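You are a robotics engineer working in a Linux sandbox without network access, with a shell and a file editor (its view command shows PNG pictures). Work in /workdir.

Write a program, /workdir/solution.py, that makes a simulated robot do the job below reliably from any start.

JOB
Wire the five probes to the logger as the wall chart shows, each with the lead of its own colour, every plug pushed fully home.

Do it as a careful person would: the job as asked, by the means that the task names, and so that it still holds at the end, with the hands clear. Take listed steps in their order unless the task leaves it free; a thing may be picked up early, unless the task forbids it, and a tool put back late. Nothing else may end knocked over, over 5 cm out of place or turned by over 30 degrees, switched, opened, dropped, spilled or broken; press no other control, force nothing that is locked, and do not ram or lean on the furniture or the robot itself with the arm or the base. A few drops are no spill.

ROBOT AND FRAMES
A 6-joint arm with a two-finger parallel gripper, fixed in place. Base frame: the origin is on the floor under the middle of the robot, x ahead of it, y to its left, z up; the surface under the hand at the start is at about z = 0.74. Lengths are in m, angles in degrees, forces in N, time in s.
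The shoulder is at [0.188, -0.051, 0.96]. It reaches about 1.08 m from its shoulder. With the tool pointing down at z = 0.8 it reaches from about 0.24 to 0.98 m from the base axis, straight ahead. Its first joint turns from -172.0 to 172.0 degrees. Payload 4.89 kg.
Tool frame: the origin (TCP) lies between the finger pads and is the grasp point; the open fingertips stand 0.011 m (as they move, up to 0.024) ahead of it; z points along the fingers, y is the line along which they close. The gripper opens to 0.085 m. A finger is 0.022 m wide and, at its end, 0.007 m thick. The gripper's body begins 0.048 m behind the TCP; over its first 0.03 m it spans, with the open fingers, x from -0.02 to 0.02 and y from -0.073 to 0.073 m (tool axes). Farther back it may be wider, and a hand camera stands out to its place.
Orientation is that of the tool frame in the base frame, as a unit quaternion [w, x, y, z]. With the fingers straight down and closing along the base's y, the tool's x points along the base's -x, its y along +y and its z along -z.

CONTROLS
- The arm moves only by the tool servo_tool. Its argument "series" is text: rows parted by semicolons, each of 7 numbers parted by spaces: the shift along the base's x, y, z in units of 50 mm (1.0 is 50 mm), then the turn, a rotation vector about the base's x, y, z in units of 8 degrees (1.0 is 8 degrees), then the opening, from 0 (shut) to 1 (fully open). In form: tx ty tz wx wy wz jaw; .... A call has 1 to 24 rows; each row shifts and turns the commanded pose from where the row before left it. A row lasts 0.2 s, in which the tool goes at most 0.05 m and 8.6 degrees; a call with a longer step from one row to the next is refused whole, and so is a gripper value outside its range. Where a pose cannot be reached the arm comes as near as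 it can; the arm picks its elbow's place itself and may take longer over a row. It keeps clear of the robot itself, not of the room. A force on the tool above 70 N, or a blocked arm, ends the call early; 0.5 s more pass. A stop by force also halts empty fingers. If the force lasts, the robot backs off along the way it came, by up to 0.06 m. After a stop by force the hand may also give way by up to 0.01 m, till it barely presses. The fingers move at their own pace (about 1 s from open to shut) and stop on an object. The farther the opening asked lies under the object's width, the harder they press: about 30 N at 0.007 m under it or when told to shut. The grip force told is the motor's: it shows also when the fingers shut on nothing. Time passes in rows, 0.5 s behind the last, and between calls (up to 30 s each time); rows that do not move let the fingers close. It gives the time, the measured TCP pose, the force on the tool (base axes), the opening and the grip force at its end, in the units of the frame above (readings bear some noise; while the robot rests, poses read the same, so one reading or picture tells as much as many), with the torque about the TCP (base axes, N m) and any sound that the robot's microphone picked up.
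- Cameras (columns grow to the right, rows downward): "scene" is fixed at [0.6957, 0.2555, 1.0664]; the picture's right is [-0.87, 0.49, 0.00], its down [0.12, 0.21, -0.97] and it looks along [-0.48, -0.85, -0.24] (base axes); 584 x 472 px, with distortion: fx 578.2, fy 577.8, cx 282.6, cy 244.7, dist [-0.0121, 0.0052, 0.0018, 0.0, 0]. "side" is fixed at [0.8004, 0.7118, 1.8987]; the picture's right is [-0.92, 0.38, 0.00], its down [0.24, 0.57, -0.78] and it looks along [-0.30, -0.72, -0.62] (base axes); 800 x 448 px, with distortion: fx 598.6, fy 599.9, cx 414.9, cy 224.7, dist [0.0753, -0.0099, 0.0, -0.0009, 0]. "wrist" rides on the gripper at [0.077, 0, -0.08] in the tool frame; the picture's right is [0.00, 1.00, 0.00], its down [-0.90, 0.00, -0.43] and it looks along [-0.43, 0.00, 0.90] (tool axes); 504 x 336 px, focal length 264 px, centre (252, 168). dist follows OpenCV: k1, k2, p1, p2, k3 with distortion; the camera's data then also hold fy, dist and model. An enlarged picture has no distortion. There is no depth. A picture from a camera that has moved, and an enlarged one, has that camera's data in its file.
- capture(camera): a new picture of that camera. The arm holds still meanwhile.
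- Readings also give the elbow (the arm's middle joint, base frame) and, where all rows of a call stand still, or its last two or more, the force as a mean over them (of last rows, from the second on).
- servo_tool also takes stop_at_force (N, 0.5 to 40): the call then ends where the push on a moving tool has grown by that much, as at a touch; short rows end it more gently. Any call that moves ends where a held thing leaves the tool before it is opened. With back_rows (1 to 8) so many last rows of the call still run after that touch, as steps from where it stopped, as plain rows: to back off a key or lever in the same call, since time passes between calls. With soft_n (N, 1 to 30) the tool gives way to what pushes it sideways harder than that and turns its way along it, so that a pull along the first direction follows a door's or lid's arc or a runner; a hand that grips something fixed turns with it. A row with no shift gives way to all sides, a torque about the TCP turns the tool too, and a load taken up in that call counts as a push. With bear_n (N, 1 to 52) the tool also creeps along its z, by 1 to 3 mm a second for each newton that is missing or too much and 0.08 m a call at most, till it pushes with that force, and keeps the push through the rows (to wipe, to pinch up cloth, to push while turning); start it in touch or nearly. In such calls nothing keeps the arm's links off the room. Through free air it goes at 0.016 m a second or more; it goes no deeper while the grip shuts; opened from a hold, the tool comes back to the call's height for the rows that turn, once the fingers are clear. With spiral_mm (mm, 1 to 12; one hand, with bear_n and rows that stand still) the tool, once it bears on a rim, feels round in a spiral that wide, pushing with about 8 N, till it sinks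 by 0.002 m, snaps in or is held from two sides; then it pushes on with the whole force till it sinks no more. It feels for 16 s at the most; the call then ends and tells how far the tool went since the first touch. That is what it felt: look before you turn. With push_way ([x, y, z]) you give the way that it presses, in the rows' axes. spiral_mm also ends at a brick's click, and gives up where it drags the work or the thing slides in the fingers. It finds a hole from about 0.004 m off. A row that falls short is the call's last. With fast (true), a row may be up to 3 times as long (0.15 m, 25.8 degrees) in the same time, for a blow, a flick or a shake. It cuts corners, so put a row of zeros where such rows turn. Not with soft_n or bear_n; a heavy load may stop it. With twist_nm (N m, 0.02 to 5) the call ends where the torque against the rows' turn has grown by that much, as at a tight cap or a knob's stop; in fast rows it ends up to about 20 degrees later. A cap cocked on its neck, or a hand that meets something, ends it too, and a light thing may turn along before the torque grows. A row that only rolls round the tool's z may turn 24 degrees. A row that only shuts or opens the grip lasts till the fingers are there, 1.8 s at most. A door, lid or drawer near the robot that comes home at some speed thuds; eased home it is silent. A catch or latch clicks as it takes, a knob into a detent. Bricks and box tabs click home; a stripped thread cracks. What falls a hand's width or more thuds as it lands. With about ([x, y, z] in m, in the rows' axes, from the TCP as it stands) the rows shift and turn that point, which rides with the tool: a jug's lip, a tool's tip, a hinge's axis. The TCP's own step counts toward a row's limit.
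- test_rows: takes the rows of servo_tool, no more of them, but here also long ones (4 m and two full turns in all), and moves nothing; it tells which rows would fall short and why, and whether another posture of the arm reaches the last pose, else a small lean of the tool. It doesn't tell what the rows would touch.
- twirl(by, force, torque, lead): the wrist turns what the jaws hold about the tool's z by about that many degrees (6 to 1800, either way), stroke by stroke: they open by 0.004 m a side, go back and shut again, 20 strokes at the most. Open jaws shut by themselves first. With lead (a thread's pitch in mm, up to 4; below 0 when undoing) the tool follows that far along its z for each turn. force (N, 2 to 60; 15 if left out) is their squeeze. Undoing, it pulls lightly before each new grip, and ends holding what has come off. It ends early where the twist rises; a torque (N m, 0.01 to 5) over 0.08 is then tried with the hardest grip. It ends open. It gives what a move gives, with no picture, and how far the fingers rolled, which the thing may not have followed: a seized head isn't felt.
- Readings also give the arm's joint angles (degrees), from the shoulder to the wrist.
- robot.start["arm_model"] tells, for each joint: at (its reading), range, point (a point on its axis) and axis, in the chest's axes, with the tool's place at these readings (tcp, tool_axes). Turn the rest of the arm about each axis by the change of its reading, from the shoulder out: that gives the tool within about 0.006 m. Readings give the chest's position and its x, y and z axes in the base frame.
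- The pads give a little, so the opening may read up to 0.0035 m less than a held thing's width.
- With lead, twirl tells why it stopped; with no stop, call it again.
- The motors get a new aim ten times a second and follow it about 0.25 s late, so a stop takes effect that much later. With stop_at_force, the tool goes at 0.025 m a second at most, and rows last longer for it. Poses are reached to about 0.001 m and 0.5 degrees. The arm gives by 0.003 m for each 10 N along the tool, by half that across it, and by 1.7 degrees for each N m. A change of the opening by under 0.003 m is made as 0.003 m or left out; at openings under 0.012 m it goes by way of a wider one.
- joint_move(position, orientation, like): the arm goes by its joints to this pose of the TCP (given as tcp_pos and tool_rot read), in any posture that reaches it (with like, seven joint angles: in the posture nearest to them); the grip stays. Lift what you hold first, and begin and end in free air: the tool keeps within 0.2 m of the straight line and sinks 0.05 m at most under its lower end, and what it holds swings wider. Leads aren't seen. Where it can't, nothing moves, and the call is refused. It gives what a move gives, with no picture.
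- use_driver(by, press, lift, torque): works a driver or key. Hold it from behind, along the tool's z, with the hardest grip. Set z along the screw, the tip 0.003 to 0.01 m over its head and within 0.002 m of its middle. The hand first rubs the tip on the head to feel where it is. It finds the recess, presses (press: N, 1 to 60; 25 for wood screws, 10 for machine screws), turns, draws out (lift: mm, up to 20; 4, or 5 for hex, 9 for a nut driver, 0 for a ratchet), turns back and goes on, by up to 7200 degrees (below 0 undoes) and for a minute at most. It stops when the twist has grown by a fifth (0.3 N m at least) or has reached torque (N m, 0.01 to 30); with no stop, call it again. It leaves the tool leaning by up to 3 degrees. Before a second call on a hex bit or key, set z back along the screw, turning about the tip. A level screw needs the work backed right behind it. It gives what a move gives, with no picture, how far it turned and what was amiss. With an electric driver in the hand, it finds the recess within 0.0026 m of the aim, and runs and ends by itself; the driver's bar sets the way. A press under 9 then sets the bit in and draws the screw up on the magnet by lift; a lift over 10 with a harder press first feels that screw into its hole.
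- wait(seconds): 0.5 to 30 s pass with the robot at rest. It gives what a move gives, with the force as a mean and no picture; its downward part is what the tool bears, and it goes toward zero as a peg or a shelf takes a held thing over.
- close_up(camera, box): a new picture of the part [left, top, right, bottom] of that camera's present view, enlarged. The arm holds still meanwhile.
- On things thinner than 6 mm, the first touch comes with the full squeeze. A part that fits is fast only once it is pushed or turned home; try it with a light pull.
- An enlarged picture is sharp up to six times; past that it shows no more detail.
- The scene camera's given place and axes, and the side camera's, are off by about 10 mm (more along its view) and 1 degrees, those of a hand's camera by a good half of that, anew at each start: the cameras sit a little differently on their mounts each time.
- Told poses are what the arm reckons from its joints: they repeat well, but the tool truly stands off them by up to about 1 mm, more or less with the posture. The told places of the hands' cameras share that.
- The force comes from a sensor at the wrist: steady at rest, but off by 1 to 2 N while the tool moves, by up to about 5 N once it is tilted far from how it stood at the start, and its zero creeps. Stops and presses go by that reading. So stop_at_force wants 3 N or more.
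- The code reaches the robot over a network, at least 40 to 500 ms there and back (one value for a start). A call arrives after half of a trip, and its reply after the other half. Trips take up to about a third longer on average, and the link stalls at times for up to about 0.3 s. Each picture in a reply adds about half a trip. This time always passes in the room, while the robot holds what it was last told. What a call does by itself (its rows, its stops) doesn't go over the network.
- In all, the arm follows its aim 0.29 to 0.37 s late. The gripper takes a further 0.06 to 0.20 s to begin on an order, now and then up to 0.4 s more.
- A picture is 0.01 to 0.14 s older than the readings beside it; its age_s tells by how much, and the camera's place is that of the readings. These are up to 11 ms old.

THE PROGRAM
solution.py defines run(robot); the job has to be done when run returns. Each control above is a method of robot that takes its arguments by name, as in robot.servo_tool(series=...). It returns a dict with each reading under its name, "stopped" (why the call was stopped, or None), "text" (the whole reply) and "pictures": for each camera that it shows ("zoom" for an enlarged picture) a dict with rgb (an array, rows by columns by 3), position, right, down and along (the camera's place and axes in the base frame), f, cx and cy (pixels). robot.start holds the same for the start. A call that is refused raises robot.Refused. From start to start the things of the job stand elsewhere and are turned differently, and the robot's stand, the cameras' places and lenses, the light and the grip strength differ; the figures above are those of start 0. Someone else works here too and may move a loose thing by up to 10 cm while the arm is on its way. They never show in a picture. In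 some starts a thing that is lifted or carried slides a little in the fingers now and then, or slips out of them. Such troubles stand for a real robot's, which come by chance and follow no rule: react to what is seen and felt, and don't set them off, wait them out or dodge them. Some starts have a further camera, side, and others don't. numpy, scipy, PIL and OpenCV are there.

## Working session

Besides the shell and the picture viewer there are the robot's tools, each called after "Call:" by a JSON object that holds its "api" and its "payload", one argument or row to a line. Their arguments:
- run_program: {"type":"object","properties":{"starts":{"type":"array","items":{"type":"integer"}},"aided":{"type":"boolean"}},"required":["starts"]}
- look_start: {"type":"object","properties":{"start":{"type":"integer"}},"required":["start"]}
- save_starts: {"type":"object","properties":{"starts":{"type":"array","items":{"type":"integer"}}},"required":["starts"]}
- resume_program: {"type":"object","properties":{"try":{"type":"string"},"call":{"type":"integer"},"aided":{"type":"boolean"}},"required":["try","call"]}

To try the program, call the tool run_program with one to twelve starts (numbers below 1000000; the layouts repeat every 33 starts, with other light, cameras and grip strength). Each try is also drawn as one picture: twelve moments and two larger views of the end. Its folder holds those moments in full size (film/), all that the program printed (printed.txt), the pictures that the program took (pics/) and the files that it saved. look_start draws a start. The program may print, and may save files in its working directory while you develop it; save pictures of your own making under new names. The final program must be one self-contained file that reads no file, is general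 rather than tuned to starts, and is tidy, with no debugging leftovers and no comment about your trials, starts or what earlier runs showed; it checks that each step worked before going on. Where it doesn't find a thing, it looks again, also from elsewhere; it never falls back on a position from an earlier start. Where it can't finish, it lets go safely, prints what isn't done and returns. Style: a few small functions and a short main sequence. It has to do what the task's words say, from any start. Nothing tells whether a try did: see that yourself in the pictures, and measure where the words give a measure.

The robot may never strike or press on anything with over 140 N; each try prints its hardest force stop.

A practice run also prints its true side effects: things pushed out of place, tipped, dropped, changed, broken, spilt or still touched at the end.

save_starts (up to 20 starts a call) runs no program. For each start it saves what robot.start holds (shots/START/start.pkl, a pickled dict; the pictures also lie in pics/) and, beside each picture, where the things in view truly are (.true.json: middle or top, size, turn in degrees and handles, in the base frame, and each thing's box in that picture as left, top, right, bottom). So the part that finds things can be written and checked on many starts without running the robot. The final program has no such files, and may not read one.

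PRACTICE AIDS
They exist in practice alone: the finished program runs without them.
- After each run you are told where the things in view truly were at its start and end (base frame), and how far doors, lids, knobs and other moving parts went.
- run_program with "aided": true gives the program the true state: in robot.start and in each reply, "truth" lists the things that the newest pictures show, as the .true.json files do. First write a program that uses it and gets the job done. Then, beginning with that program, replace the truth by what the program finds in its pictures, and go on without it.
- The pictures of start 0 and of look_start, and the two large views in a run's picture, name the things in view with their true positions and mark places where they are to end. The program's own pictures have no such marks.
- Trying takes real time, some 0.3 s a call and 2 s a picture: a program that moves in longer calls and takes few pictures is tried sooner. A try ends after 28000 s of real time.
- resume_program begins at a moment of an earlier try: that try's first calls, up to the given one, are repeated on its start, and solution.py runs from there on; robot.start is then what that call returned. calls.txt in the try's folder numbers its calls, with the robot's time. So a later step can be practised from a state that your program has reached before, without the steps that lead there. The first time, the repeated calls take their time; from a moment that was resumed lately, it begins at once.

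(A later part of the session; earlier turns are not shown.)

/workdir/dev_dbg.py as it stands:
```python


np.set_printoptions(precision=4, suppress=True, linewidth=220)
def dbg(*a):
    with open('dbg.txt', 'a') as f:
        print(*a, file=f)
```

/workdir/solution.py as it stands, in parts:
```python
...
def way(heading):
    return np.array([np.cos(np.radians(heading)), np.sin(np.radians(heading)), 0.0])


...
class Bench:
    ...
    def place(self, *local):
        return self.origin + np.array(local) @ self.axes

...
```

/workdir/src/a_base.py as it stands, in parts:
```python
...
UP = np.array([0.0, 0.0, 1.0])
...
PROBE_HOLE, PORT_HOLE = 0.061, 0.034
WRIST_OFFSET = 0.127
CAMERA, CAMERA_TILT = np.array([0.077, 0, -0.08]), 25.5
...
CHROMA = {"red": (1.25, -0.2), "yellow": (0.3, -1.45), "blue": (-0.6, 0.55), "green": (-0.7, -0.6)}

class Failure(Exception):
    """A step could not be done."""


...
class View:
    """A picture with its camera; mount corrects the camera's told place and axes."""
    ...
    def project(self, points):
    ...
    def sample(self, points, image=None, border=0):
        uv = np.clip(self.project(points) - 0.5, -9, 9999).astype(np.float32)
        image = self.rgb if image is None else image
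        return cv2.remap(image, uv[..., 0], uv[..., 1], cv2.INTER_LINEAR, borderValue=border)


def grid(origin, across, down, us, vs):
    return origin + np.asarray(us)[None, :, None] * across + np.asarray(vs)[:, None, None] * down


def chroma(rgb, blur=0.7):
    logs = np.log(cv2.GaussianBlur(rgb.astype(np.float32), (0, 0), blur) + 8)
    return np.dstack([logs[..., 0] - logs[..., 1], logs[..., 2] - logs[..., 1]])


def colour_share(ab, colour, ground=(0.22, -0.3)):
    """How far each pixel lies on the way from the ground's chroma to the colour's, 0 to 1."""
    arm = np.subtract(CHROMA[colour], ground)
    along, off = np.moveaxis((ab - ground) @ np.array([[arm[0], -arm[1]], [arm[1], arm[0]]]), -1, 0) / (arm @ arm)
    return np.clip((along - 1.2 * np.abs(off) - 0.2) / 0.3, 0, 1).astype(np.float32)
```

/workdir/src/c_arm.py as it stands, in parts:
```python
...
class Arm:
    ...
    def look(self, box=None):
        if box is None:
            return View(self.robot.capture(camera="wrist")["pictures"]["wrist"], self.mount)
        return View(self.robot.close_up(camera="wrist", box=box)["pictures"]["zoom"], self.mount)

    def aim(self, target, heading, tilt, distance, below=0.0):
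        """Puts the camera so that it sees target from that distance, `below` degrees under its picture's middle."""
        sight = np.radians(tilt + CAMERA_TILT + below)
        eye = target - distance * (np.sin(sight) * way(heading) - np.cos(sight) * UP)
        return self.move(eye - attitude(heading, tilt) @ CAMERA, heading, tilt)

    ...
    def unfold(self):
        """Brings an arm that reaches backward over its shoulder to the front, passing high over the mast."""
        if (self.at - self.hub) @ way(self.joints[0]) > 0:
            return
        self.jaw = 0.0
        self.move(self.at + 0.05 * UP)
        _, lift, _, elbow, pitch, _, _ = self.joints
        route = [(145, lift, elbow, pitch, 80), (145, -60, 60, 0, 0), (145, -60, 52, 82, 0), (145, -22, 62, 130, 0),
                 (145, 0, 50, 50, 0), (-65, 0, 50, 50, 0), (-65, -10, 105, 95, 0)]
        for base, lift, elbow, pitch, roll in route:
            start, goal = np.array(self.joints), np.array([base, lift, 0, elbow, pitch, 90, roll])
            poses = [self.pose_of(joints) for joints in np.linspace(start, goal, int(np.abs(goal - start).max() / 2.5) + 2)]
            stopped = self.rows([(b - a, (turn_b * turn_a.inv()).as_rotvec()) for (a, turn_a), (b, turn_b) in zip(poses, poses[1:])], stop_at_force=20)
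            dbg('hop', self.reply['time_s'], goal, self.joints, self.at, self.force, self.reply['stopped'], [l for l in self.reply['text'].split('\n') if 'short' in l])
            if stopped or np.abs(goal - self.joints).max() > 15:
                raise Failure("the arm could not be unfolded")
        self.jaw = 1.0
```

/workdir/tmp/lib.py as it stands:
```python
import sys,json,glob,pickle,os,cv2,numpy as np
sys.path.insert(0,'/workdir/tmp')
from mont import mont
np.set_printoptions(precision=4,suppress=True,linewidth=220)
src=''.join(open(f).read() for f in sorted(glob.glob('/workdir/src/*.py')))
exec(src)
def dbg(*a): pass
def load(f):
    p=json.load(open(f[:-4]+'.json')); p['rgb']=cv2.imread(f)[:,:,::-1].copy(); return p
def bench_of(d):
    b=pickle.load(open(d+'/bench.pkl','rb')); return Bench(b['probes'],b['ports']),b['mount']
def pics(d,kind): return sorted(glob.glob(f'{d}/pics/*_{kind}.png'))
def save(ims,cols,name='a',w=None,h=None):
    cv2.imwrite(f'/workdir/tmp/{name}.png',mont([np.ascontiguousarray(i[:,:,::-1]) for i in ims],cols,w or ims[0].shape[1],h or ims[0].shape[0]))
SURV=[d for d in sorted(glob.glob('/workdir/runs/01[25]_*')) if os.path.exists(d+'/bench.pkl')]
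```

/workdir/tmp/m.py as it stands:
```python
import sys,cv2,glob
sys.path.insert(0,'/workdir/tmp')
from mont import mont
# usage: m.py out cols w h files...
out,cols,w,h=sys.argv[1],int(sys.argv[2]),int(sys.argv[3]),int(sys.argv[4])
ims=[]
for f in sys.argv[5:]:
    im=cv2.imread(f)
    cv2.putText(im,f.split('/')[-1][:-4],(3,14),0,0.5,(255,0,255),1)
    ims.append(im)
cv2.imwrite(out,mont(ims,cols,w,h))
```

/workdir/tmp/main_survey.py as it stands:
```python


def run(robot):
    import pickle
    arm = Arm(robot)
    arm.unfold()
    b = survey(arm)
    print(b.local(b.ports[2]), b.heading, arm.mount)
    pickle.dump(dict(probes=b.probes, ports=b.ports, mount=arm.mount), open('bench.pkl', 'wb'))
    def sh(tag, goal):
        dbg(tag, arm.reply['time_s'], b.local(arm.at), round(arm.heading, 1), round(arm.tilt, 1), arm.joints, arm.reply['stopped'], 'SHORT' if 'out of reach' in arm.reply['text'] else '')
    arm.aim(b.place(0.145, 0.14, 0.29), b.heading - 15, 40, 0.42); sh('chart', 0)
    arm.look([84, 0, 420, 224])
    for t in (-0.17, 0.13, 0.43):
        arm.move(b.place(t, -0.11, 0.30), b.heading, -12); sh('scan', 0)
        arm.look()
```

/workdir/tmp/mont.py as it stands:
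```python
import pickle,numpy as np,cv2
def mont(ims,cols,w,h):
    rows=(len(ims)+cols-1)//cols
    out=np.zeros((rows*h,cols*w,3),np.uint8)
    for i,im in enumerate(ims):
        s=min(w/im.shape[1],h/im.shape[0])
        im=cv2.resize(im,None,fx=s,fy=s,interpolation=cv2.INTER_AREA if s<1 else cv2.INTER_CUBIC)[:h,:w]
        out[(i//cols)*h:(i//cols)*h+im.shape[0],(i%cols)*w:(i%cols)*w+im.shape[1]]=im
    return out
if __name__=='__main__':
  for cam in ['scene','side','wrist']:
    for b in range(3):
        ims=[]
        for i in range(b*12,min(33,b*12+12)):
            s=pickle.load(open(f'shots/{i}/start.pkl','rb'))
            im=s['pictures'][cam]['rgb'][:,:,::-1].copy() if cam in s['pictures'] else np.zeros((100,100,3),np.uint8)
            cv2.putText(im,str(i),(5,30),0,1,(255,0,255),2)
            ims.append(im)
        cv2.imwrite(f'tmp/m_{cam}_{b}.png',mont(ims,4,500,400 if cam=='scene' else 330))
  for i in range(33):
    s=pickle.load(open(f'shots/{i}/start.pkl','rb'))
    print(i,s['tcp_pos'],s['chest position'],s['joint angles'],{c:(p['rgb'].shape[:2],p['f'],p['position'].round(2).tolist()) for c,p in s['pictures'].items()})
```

View /workdir/tmp/a.png

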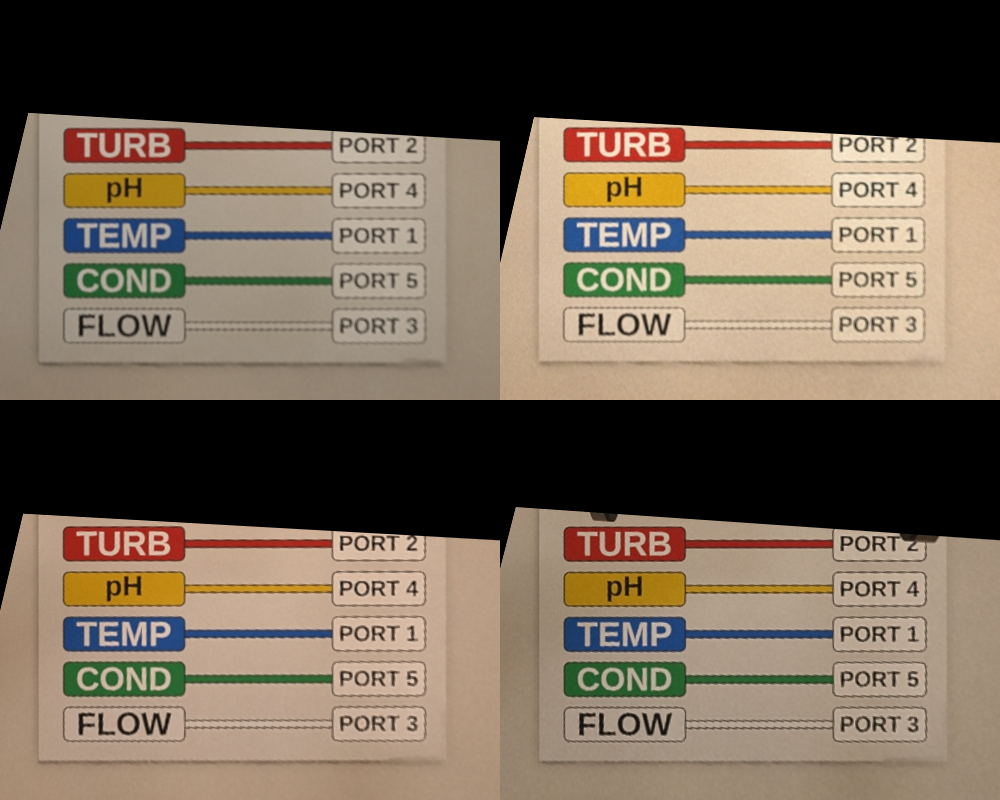

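View /workdir/tmp/b.png

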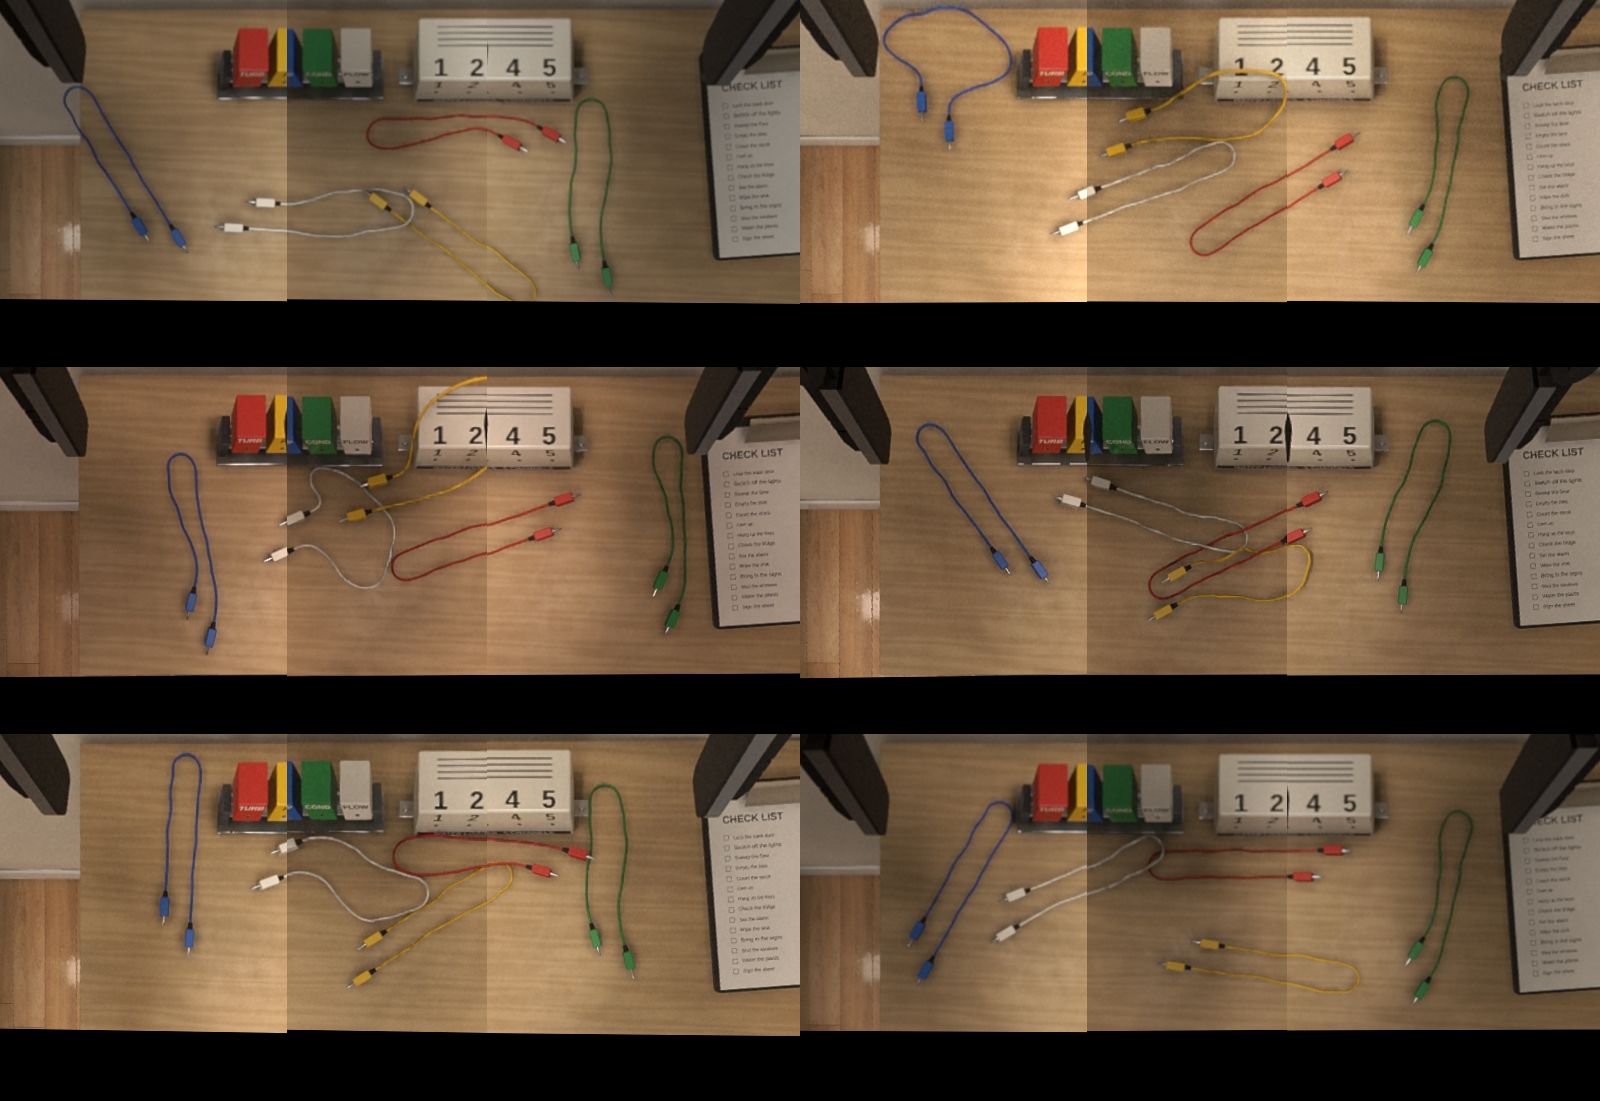

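```bash
cd /workdir && python3 - <<'E'
s=open('src/c_arm.py').read()
i=s.index('        """Brings an arm that reaches'); j=s.index("        for base, lift, elbow, pitch, roll in route:")
s=s[:i]+'''        """Brings an arm that reaches backward over its shoulder to the front, round the outside of the mast."""
        if (self.at - self.hub) @ way(self.joints[0]) > 0:
            return
        self.jaw = 0.0
        route = [(self.joints[0], -90, 75, -15, 0), (-5, -90, 75, -15, 0), (-5, -55, 60, 5, 0), (-5, -30, 65, 35, 0),
                 (-5, -15, 90, 75, 0), (-60, -15, 105, 90, 0)]
'''+s[j:]
open('src/c_arm.py','w').write(s)
s=open('tmp/main_survey.py').read()
s=s.replace("arm.aim(b.place(0.145, 0.14, 0.29), b.heading - 15, 40, 0.42)","arm.aim(b.place(0.15, 0.14, 0.29), b.heading - 15, 48, 0.40, -7)").replace("-0.11, 0.30","-0.15, 0.30")
open('tmp/main_survey.py','w').write(s)
E
cat src/*.py dev_dbg.py tmp/main_survey.py > solution.py; python3 -c "import solution"
```

```text
(no output)
```

Call:
{"api": "run_program", "payload": {
  "starts": [30,18],
  "aided": true
}}

```text
start 30: the program ran to its end; ended at 128 s after 35 calls; force stops 0; side effects: none; picture: runs/017_start30/film.png
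truly, at the start (base frame, m): red lead middle [0.171, -0.546, 0.743]; red plug middle [0.043, -0.655, 0.746], turned 169.0 degrees; red plug middle [0.056, -0.587, 0.746], turned 35.0 degrees; yellow lead middle [0.178, -0.574, 0.744]; yellow plug middle [0.185, -0.413, 0.746], turned 120.0 degrees; yellow plug middle [0.195, -0.452, 0.747], turned -89.0 degrees; blue lead middle [0.56, -0.252, 0.743]; blue plug middle [0.419, -0.163, 0.746], turned 142.0 degrees; blue plug middle [0.479, -0.16, 0.746], turned 114.0 degrees; green lead middle [0.016, -0.798, 0.743]; green plug middle [-0.118, -0.699, 0.746], turned 154.0 degrees; green plug middle [-0.057, -0.7, 0.746], turned 119.0 degrees; white lead middle [0.331, -0.533, 0.743]; white plug middle [0.397, -0.391, 0.746], turned 97.0 degrees; white plug middle [0.424, -0.445, 0.746], turned 52.0 degrees
truly, at the end (base frame, m): red lead middle [0.171, -0.546, 0.743]; red plug middle [0.043, -0.655, 0.746], turned 169.0 degrees; red plug middle [0.056, -0.587, 0.746], turned 35.0 degrees; yellow lead middle [0.178, -0.574, 0.744]; yellow plug middle [0.185, -0.413, 0.746], turned 120.0 degrees; yellow plug middle [0.195, -0.452, 0.747], turned -89.0 degrees; blue lead middle [0.56, -0.252, 0.743]; blue plug middle [0.419, -0.163, 0.746], turned 142.0 degrees; blue plug middle [0.479, -0.16, 0.746], turned 114.0 degrees; green lead middle [0.016, -0.798, 0.743]; green plug middle [-0.118, -0.699, 0.746], turned 154.0 degrees; green plug middle [-0.057, -0.7, 0.746], turned 119.0 degrees; white lead middle [0.331, -0.533, 0.743]; white plug middle [0.397, -0.391, 0.746], turned 97.0 degrees; white plug middle [0.424, -0.445, 0.746], turned 52.0 degrees; clipboard middle [-0.141, -0.948, 0.749], turned -131.0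 degrees
[0.29   0.0004 0.0336] -45.06892645664996 [-0.0074 -0.0018 -0.0085 -0.0014  0.0001  0.0088]

start 18: the program ran to its end; ended at 33 s after 27 calls; force stops 0; side effects: none; picture: runs/017_start18/film.png
truly, at the start (base frame, m): red lead middle [0.211, -0.575, 0.743]; red plug middle [0.085, -0.684, 0.746], turned -150.0 degrees; red plug middle [0.118, -0.633, 0.746], turned -179.0 degrees; yellow lead middle [0.04, -0.469, 0.743]; yellow plug middle [0.202, -0.428, 0.746], turned 6.0 degrees; yellow plug middle [0.163, -0.474, 0.746], turned 28.0 degrees; blue lead middle [0.538, -0.197, 0.743]; blue plug middle [0.372, -0.177, 0.746], turned -166.0 degrees; blue plug middle [0.425, -0.148, 0.746], turned -174.0 degrees; green lead middle [0.006, -0.687, 0.743]; green plug middle [-0.125, -0.59, 0.746], turned 155.0 degrees; green plug middle [-0.065, -0.582, 0.746], turned 126.0 degrees; white lead middle [0.224, -0.374, 0.744]; white plug middle [0.328, -0.244, 0.746], turned 107.0 degrees; white plug middle [0.321, -0.304, 0.746], turned 101.0 degrees
truly, at the end (base frame, m): red lead middle [0.211, -0.575, 0.743]; red plug middle [0.085, -0.684, 0.746], turned -150.0 degrees; red plug middle [0.118, -0.633, 0.746], turned -179.0 degrees; yellow lead middle [0.04, -0.469, 0.743]; yellow plug middle [0.202, -0.428, 0.746], turned 6.0 degrees; yellow plug middle [0.163, -0.474, 0.746], turned 28.0 degrees; blue lead middle [0.538, -0.197, 0.743]; blue plug middle [0.372, -0.177, 0.746], turned -166.0 degrees; blue plug middle [0.425, -0.148, 0.746], turned -174.0 degrees; green lead middle [0.006, -0.687, 0.743]; green plug middle [-0.125, -0.59, 0.746], turned 155.0 degrees; green plug middle [-0.065, -0.582,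 0.746], turned 126.0 degrees; white lead middle [0.224, -0.374, 0.744]; white plug middle [0.328, -0.244, 0.746], turned 107.0 degrees; white plug middle [0.321, -0.304, 0.746], turned 101.0 degrees; clipboard middle [-0.177, -0.912, 0.749], turned -131.0 degrees
[0.2896 0.0003 0.033 ] -45.09453253057339 [ 0.0043 -0.0029  0.0045 -0.0047 -0.0018  0.0071]
```

```bash
cd /workdir && cat runs/017_start30/dbg.txt | cut -c1-250; tail -4 runs/017_start18/dbg.txt; python3 tmp/m.py tmp/a.png 4 504 336 $(for d in runs/017*; do ls $d/pics/*.png | tail -4; done)
```

```text
hop 8.2 [ 80. -90.   0.  75. -15.  90.   0.] [80.1, -90.0, 0.0, 74.8, -15.1, 89.8, 0.4] [-0.1462 -0.3978  1.0964] [-0.5  1.   1. ] None []
hop 36.5 [ -5 -90   0  75 -15  90   0] [-5.1, -90.0, 0.0, 75.0, -15.1, 90.3, -0.5] [-0.3534  0.1701  1.0967] [-0.8  0.6  0.6] None []
hop 50.8 [ -5 -55   0  60   5  90   0] [-4.8, -54.9, 0.0, 60.0, 4.9, 89.8, 0.3] [-0.1423  0.1525  1.3525] [-0.3  0.5  0.2] None []
hop 65.0 [ -5 -30   0  65  35  90   0] [-4.3, -30.1, 0.0, 65.1, 35.3, 90.3, 0.8] [0.1831 0.1237 1.4071] [0.  0.9 0.2] None []
hop 78.5 [ -5 -15   0  90  75  90   0] [-5.2, -15.0, 0.0, 90.1, 75.1, 89.8, -0.1] [0.4396 0.1012 1.2292] [-0.7  0.8  0.4] None []
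hop 95.4 [-60 -15   0 105  90  90   0] [-60.0, -14.9, 0.0, 104.9, 89.8, 89.9, 0.1] [ 0.3674 -0.2639  1.1286] [-0.6  0.1 -0.2] None []
probes [ 0.4429 -0.5011  0.825 ] 315 0.91532344
row [ 0.4253 -0.4834  0.801 ] (array([ 0.4303, -0.484 ,  0.801 ]), np.float64(-44.1170657499585))
row [ 0.2284 -0.6922  0.774 ] (array([ 0.225 , -0.6887,  0.774 ]), np.float64(-44.12978066399316))
adjust 34 [  0.4239  -0.4873   0.8009 -45.1128   0.2188  -0.6924   0.7736 -45.0236  -0.0074  -0.0018  -0.0085  -0.0014   0.0001   0.0088] 0.06975483576186281 0.2051483261484196
adjust 34 [  0.4239  -0.4873   0.8009 -45.1099   0.2188  -0.6924   0.7736 -45.0227  -0.0074  -0.0018  -0.0085  -0.0014   0.0001   0.0088] 0.07049111342090263 0.20310594884615818
adjust 34 [  0.4239  -0.4873   0.8009 -45.1131   0.2188  -0.6924   0.7736 -45.0247  -0.0074  -0.0018  -0.0085  -0.0014   0.0001   0.0088] 0.06965360094864305 0.18773232745103835
chart 119.9 [ 0.0836 -0.1068  0.4525] -59.6 47.9 [-89.1, -19.0, 0.0, 120.3, 145.2, 68.7, -20.7] None 
scan 122.8 [-0.1702 -0.15    0.3003] -45.3 -12.0 [-50.8, 1.5, 0.0, 101.3, 90.9, 91.4, -5.2] None 
scan 125.4 [ 0.1308 -0.1502  0.3007] -44.9 -12.0 [-82.7, 6.7, 0.0, 96.2, 93.4, 97.2, -37.2] None 
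scan 128.1 [ 0.4297 -0.1509  0.2993] -45.0 -12.0 [-101.7, 30.9, 0.0, 64.4, 88.4, 99.8, -56.2] None 
chart 23.9 [ 0.0829 -0.1075  0.4529] -60.2 47.5 [-96.2, -27.9, 0.0, 124.6, 138.3, 64.4, -26.1] None 
scan 26.7 [-0.1695 -0.1502  0.2999] -45.0 -11.8 [-51.7, -5.7, 0.0, 108.3, 90.8, 91.3, -6.5] None 
scan 30.0 [ 0.1293 -0.1493  0.2997] -45.2 -11.9 [-86.3, 0.4, 0.0, 103.3, 94.5, 97.6, -40.5] None 
scan 32.8 [ 0.4301 -0.1508  0.3   ] -45.2 -12.3 [-105.2, 25.9, 0.0, 72.2, 91.8, 100.6, -59.4] None 
```

View /workdir/tmp/a.png

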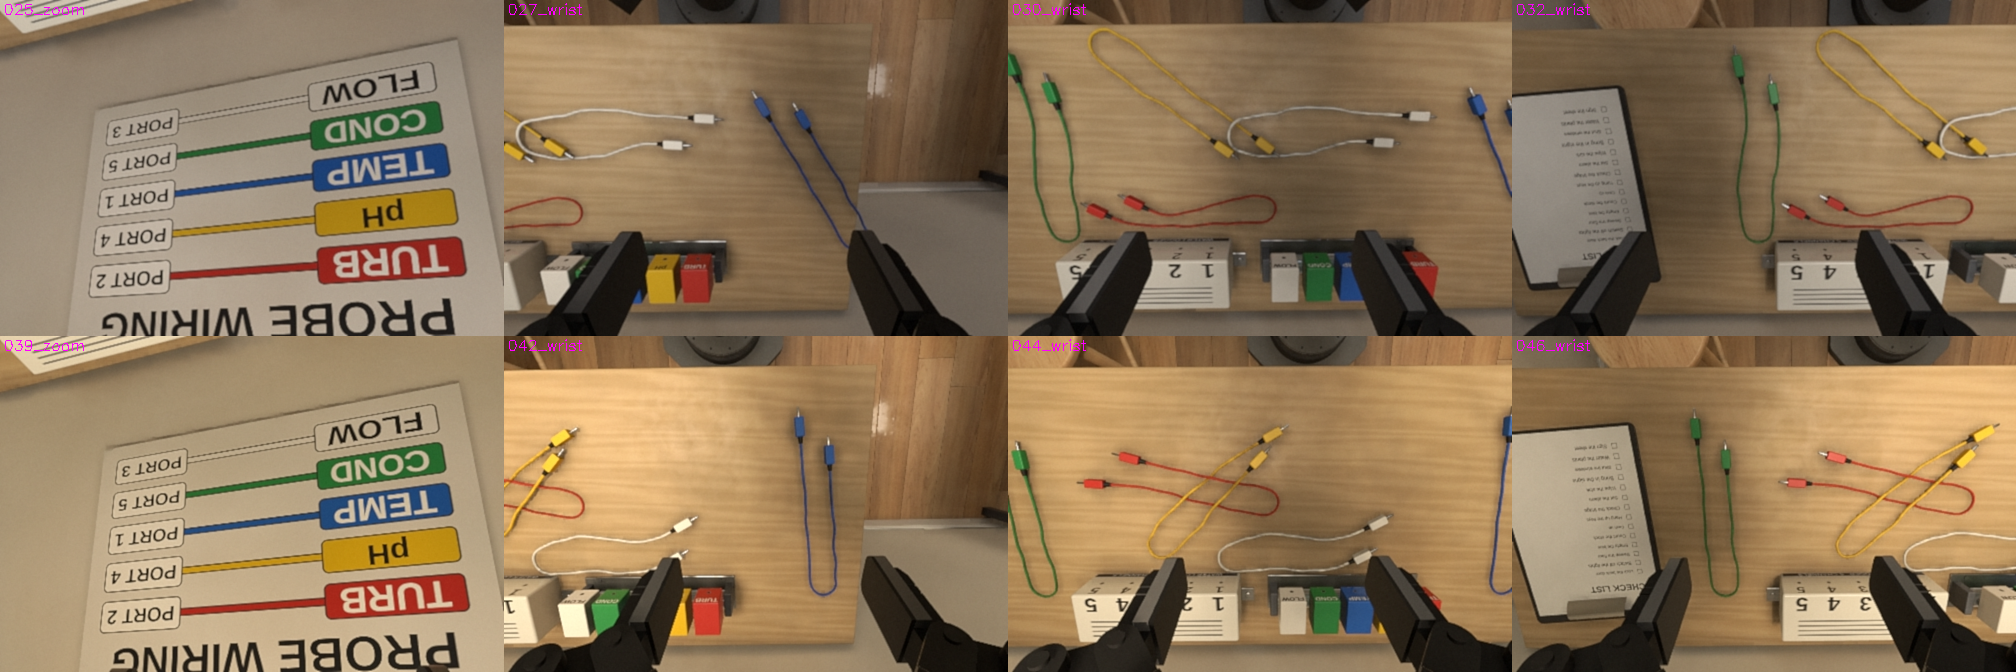

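```bash
cd /workdir && cat > src/e_chart.py <<'E'


def read_digit(view, bench, start, res=0.0003):
    """The digit that ends the text in the box right of start, or None if it is unclear."""
    box = view.sample(grid(start, bench.right, -UP, np.arange(0.004, 0.1, res), np.arange(-0.012, 0.012, res)))
    grey = cv2.GaussianBlur(box.mean(2), (0, 0), 1)
    paper, ink = np.percentile(grey, [75, 4])
    labels, _ = ndimage.label(grey < (paper + ink) / 2)
    glyphs = [(rows, cols) for rows, cols in ndimage.find_objects(labels)
              if 0.01 < (rows.stop - rows.start) * res < 0.02 and (cols.stop - cols.start) * res > 0.006]
    if not glyphs:
        return None
    glyph = cv2.resize(paper - grey[max(glyphs, key=lambda g: g[1].start)], (24, 32), interpolation=cv2.INTER_AREA)
    likeness = {}
    for digit, stroke in DIGITS.items():
        drawn = cv2.polylines(np.zeros((32, 24)), [np.int32(np.reshape(stroke, (-1, 2)) * (1.9, 2.7) + 2.5)], False, 1, 5)
        likeness[digit] = np.corrcoef(cv2.GaussianBlur(drawn, (0, 0), 1.5).ravel(), glyph.ravel())[0, 1]
    second, best = sorted(likeness, key=likeness.get)[-2:]
    dbg('digit', best, likeness[best], likeness[second])
    return best if likeness[best] > max(0.6, likeness[second] + 0.08) else None


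def chart_lines(view, bench, res=0.001):
    """Where each coloured line of the chart ends on the right."""
    wall = grid(bench.place(0, WALL, 0), bench.right, UP, np.arange(-0.25, 0.55, res), np.arange(0.55, 0.11, -res))
    ab = chroma(view.rgb)
    ends = {}
    for colour in CHROMA:
        labels, _ = ndimage.label(view.sample(wall, colour_share(ab, colour, np.median(ab, (0, 1)))) > 0.3, np.ones((3, 3)))
        rows, cols = np.nonzero(labels == np.bincount(labels.ravel(), labels.ravel() > 0).argmax())
        if 0.15 < np.ptp(cols) * res < 0.5:
            ends[colour] = wall[round(rows[cols > cols.max() - 15].mean()), cols.max()]
    return ends


def read_chart(arm, bench):
    """The logger's port for each colour; white takes the one that the coloured lines leave."""
    for across, turn, distance in ((0.15, -15, 0.4), (0.18, -5, 0.38), (0.12, -25, 0.46), (0.15, -15, 0.5)):
        arm.aim(bench.place(across, WALL, 0.29), bench.heading + turn, 48, distance, -7)
        view, ports = arm.look([84, 0, 420, 224]), {}
        wide = View(dict(view.picture, f=view.f / 1.5, cx=252, cy=168), arm.mount)
        for colour, end in chart_lines(view, bench).items():
            col, row = np.clip(wide.project(end + 0.05 * bench.right), (48, 32), (456, 304)).round()
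            ports[colour] = read_digit(arm.look([col - 48, row - 32, col + 48, row + 32]), bench, end)
        left = set(DIGITS) - set(ports.values())
        if len(left) == 1:
            return dict(ports, white=left.pop())
    raise Failure("the chart could not be read")
E
python3 - <<'E'
s=open('/workdir/src/a_base.py').read()
s=s.replace('''

class Failure''','''DIGITS = {1: (0, 2, 5, 0, 5, 10, 0, 10, 10, 10),
          2: (0, 2, 3, 0, 7, 0, 10, 2, 9, 4, 2, 7, 0, 10, 10, 10),
          3: (0, 2, 3, 0, 7, 0, 9, 2, 8, 4, 4, 5, 8, 5, 10, 8, 7, 10, 3, 10, 0, 8),
          4: (7, 10, 7, 0, 0, 7, 10, 7),
          5: (9, 0, 1, 0, 1, 5, 6, 4, 10, 6, 9, 9, 5, 10, 0, 8)}


class Failure''',1).replace("WRIST_OFFSET =","WALL = 0.14\nWRIST_OFFSET =")
open('/workdir/src/a_base.py','w').write(s)
E
cat > tmp/t9.py <<'E'
from lib import *
import lib
lib.dbg=lambda *a: print('%d %.2f %.2f'%a[1:],end=' | ')
for d in SURV+sorted(glob.glob('/workdir/runs/017*')):
    b,m=bench_of(d); v=View(load(pics(d,'zoom')[-1]),m)
    e=chart_lines(v,b)
    print({c:read_digit(v,b,p) for c,p in e.items()})
E
cd tmp && python3 t9.py
cat > t10.py <<'E'
from lib import *
im=np.full((900,1500,3),255,np.uint8)
col={'red':(255,0,0),'yellow':(230,200,0),'blue':(0,0,255),'green':(0,160,0),'white':(120,120,120)}
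for d in SURV+sorted(glob.glob('/workdir/runs/017*')):
    b,m=bench_of(d); s=int(d.split('start')[1])
    tr={(x['name'],tuple(x['centre'])) for c in ('scene','side','wrist') for x in json.load(open(f'../shots/{s}/pics/000_{c}.true.json'))['things'] if 'plug' in x['name']}
    for f in pics(d,'wrist')[-3:]:
        v=View(load(f),m); L=np.log(v.rgb.astype(np.float32)+8)
        for name,c in tr:
            c=np.array(c); u=v.project(c)
            if not(40<u[0]<464 and 10<u[1]<215): continue
            g=np.arange(-.003,.0031,.001); p=np.median(v.sample(grid(c,way(0),way(90),g,g),L).reshape(-1,3),0)
            g=np.arange(-.03,.03,.002); w=np.median(v.sample(grid(c,way(0),way(90),g,g),L).reshape(-1,3),0)
            r=p-w
            cv2.circle(im,(int(450+(r[0]-r[1])*300),int(450-(r[2]-r[1])*300)),3,col[name[:-5]],-1)
            cv2.circle(im,(int(450+(w[0]-w[1])*300),int(450-(w[2]-w[1])*300)),2,(150,80,0),-1)
            cv2.circle(im,(int(1200+(p.max()-w.max())*300),int(450-(r[2]-r[1])*300)),3,col[name[:-5]],-1)
for k in range(-3,4):
    cv2.line(im,(450+k*150,0),(450+k*150,900),(200,200,200) if k else (0,0,0)); cv2.line(im,(0,450+k*150),(1500,450+k*150),(200,200,200) if k else (0,0,0))
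for k in (-1,0,1): cv2.line(im,(1200+k*150,0),(1200+k*150,900),(200,200,200) if k else (0,0,0))
save([im],1,w=1000,h=600)
E
python3 t10.py
```

```text
2 0.91 0.52 | 4 0.70 0.14 | 1 0.87 0.28 | 5 0.83 0.37 | {'red': 2, 'yellow': 4, 'blue': 1, 'green': 5}
2 0.14 0.00 | 4 0.70 0.13 | 1 0.90 0.24 | 5 0.84 0.36 | {'red': None, 'yellow': 4, 'blue': 1, 'green': 5}
1 0.53 0.26 | 4 0.73 0.06 | 1 0.92 0.29 | 5 0.85 0.38 | {'red': None, 'yellow': 4, 'blue': 1, 'green': 5}
3 0.10 0.10 | 4 0.81 0.07 | 1 0.92 0.28 | 5 0.85 0.42 | {'red': None, 'yellow': 4, 'blue': 1, 'green': 5}
2 0.92 0.53 | 4 0.67 0.06 | 1 0.89 0.28 | 5 0.83 0.39 | {'red': 2, 'yellow': 4, 'blue': 1, 'green': 5}
3 0.23 0.10 | 4 0.67 0.10 | 1 0.89 0.23 | 5 0.77 0.36 | {'red': None, 'yellow': 4, 'blue': 1, 'green': 5}
2 0.85 0.38 | 4 0.66 0.09 | 1 0.88 0.31 | 5 0.81 0.36 | {'red': 2, 'yellow': 4, 'blue': 1, 'green': 5}
2 0.91 0.56 | 4 0.79 0.03 | 1 0.91 0.32 | 5 0.86 0.45 | {'red': 2, 'yellow': 4, 'blue': 1, 'green': 5}
3 0.50 0.20 | 4 0.75 0.08 | 1 0.87 0.25 | 5 0.82 0.39 | {'red': None, 'yellow': 4, 'blue': 1, 'green': 5}
2 0.91 0.57 | 4 0.71 0.10 | 1 0.91 0.32 | 5 0.80 0.38 | {'red': 2, 'yellow': 4, 'blue': 1, 'green': 5}
5 0.28 0.19 | 4 0.77 0.07 | 1 0.86 0.27 | 5 0.79 0.32 | {'red': None, 'yellow': 4, 'blue': 1, 'green': 5}
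1 0.53 0.32 | 4 0.70 0.13 | 1 0.89 0.24 | 5 0.82 0.37 | {'red': None, 'yellow': 4, 'blue': 1, 'green': 5}
4 0.29 0.04 | 4 0.75 0.14 | 1 0.87 0.27 | 5 0.82 0.35 | {'red': None, 'yellow': 4, 'blue': 1, 'green': 5}
1 0.49 0.20 | 4 0.72 0.05 | 1 0.91 0.26 | 5 0.87 0.45 | {'red': None, 'yellow': 4, 'blue': 1, 'green': 5}
2 0.90 0.56 | 4 0.71 0.08 | 1 0.89 0.28 | 5 0.85 0.36 | {'red': 2, 'yellow': 4, 'blue': 1, 'green': 5}
2 0.90 0.54 | 4 0.75 0.05 | 1 0.89 0.32 | 5 0.83 0.40 | {'red': 2, 'yellow': 4, 'blue': 1, 'green': 5}
```

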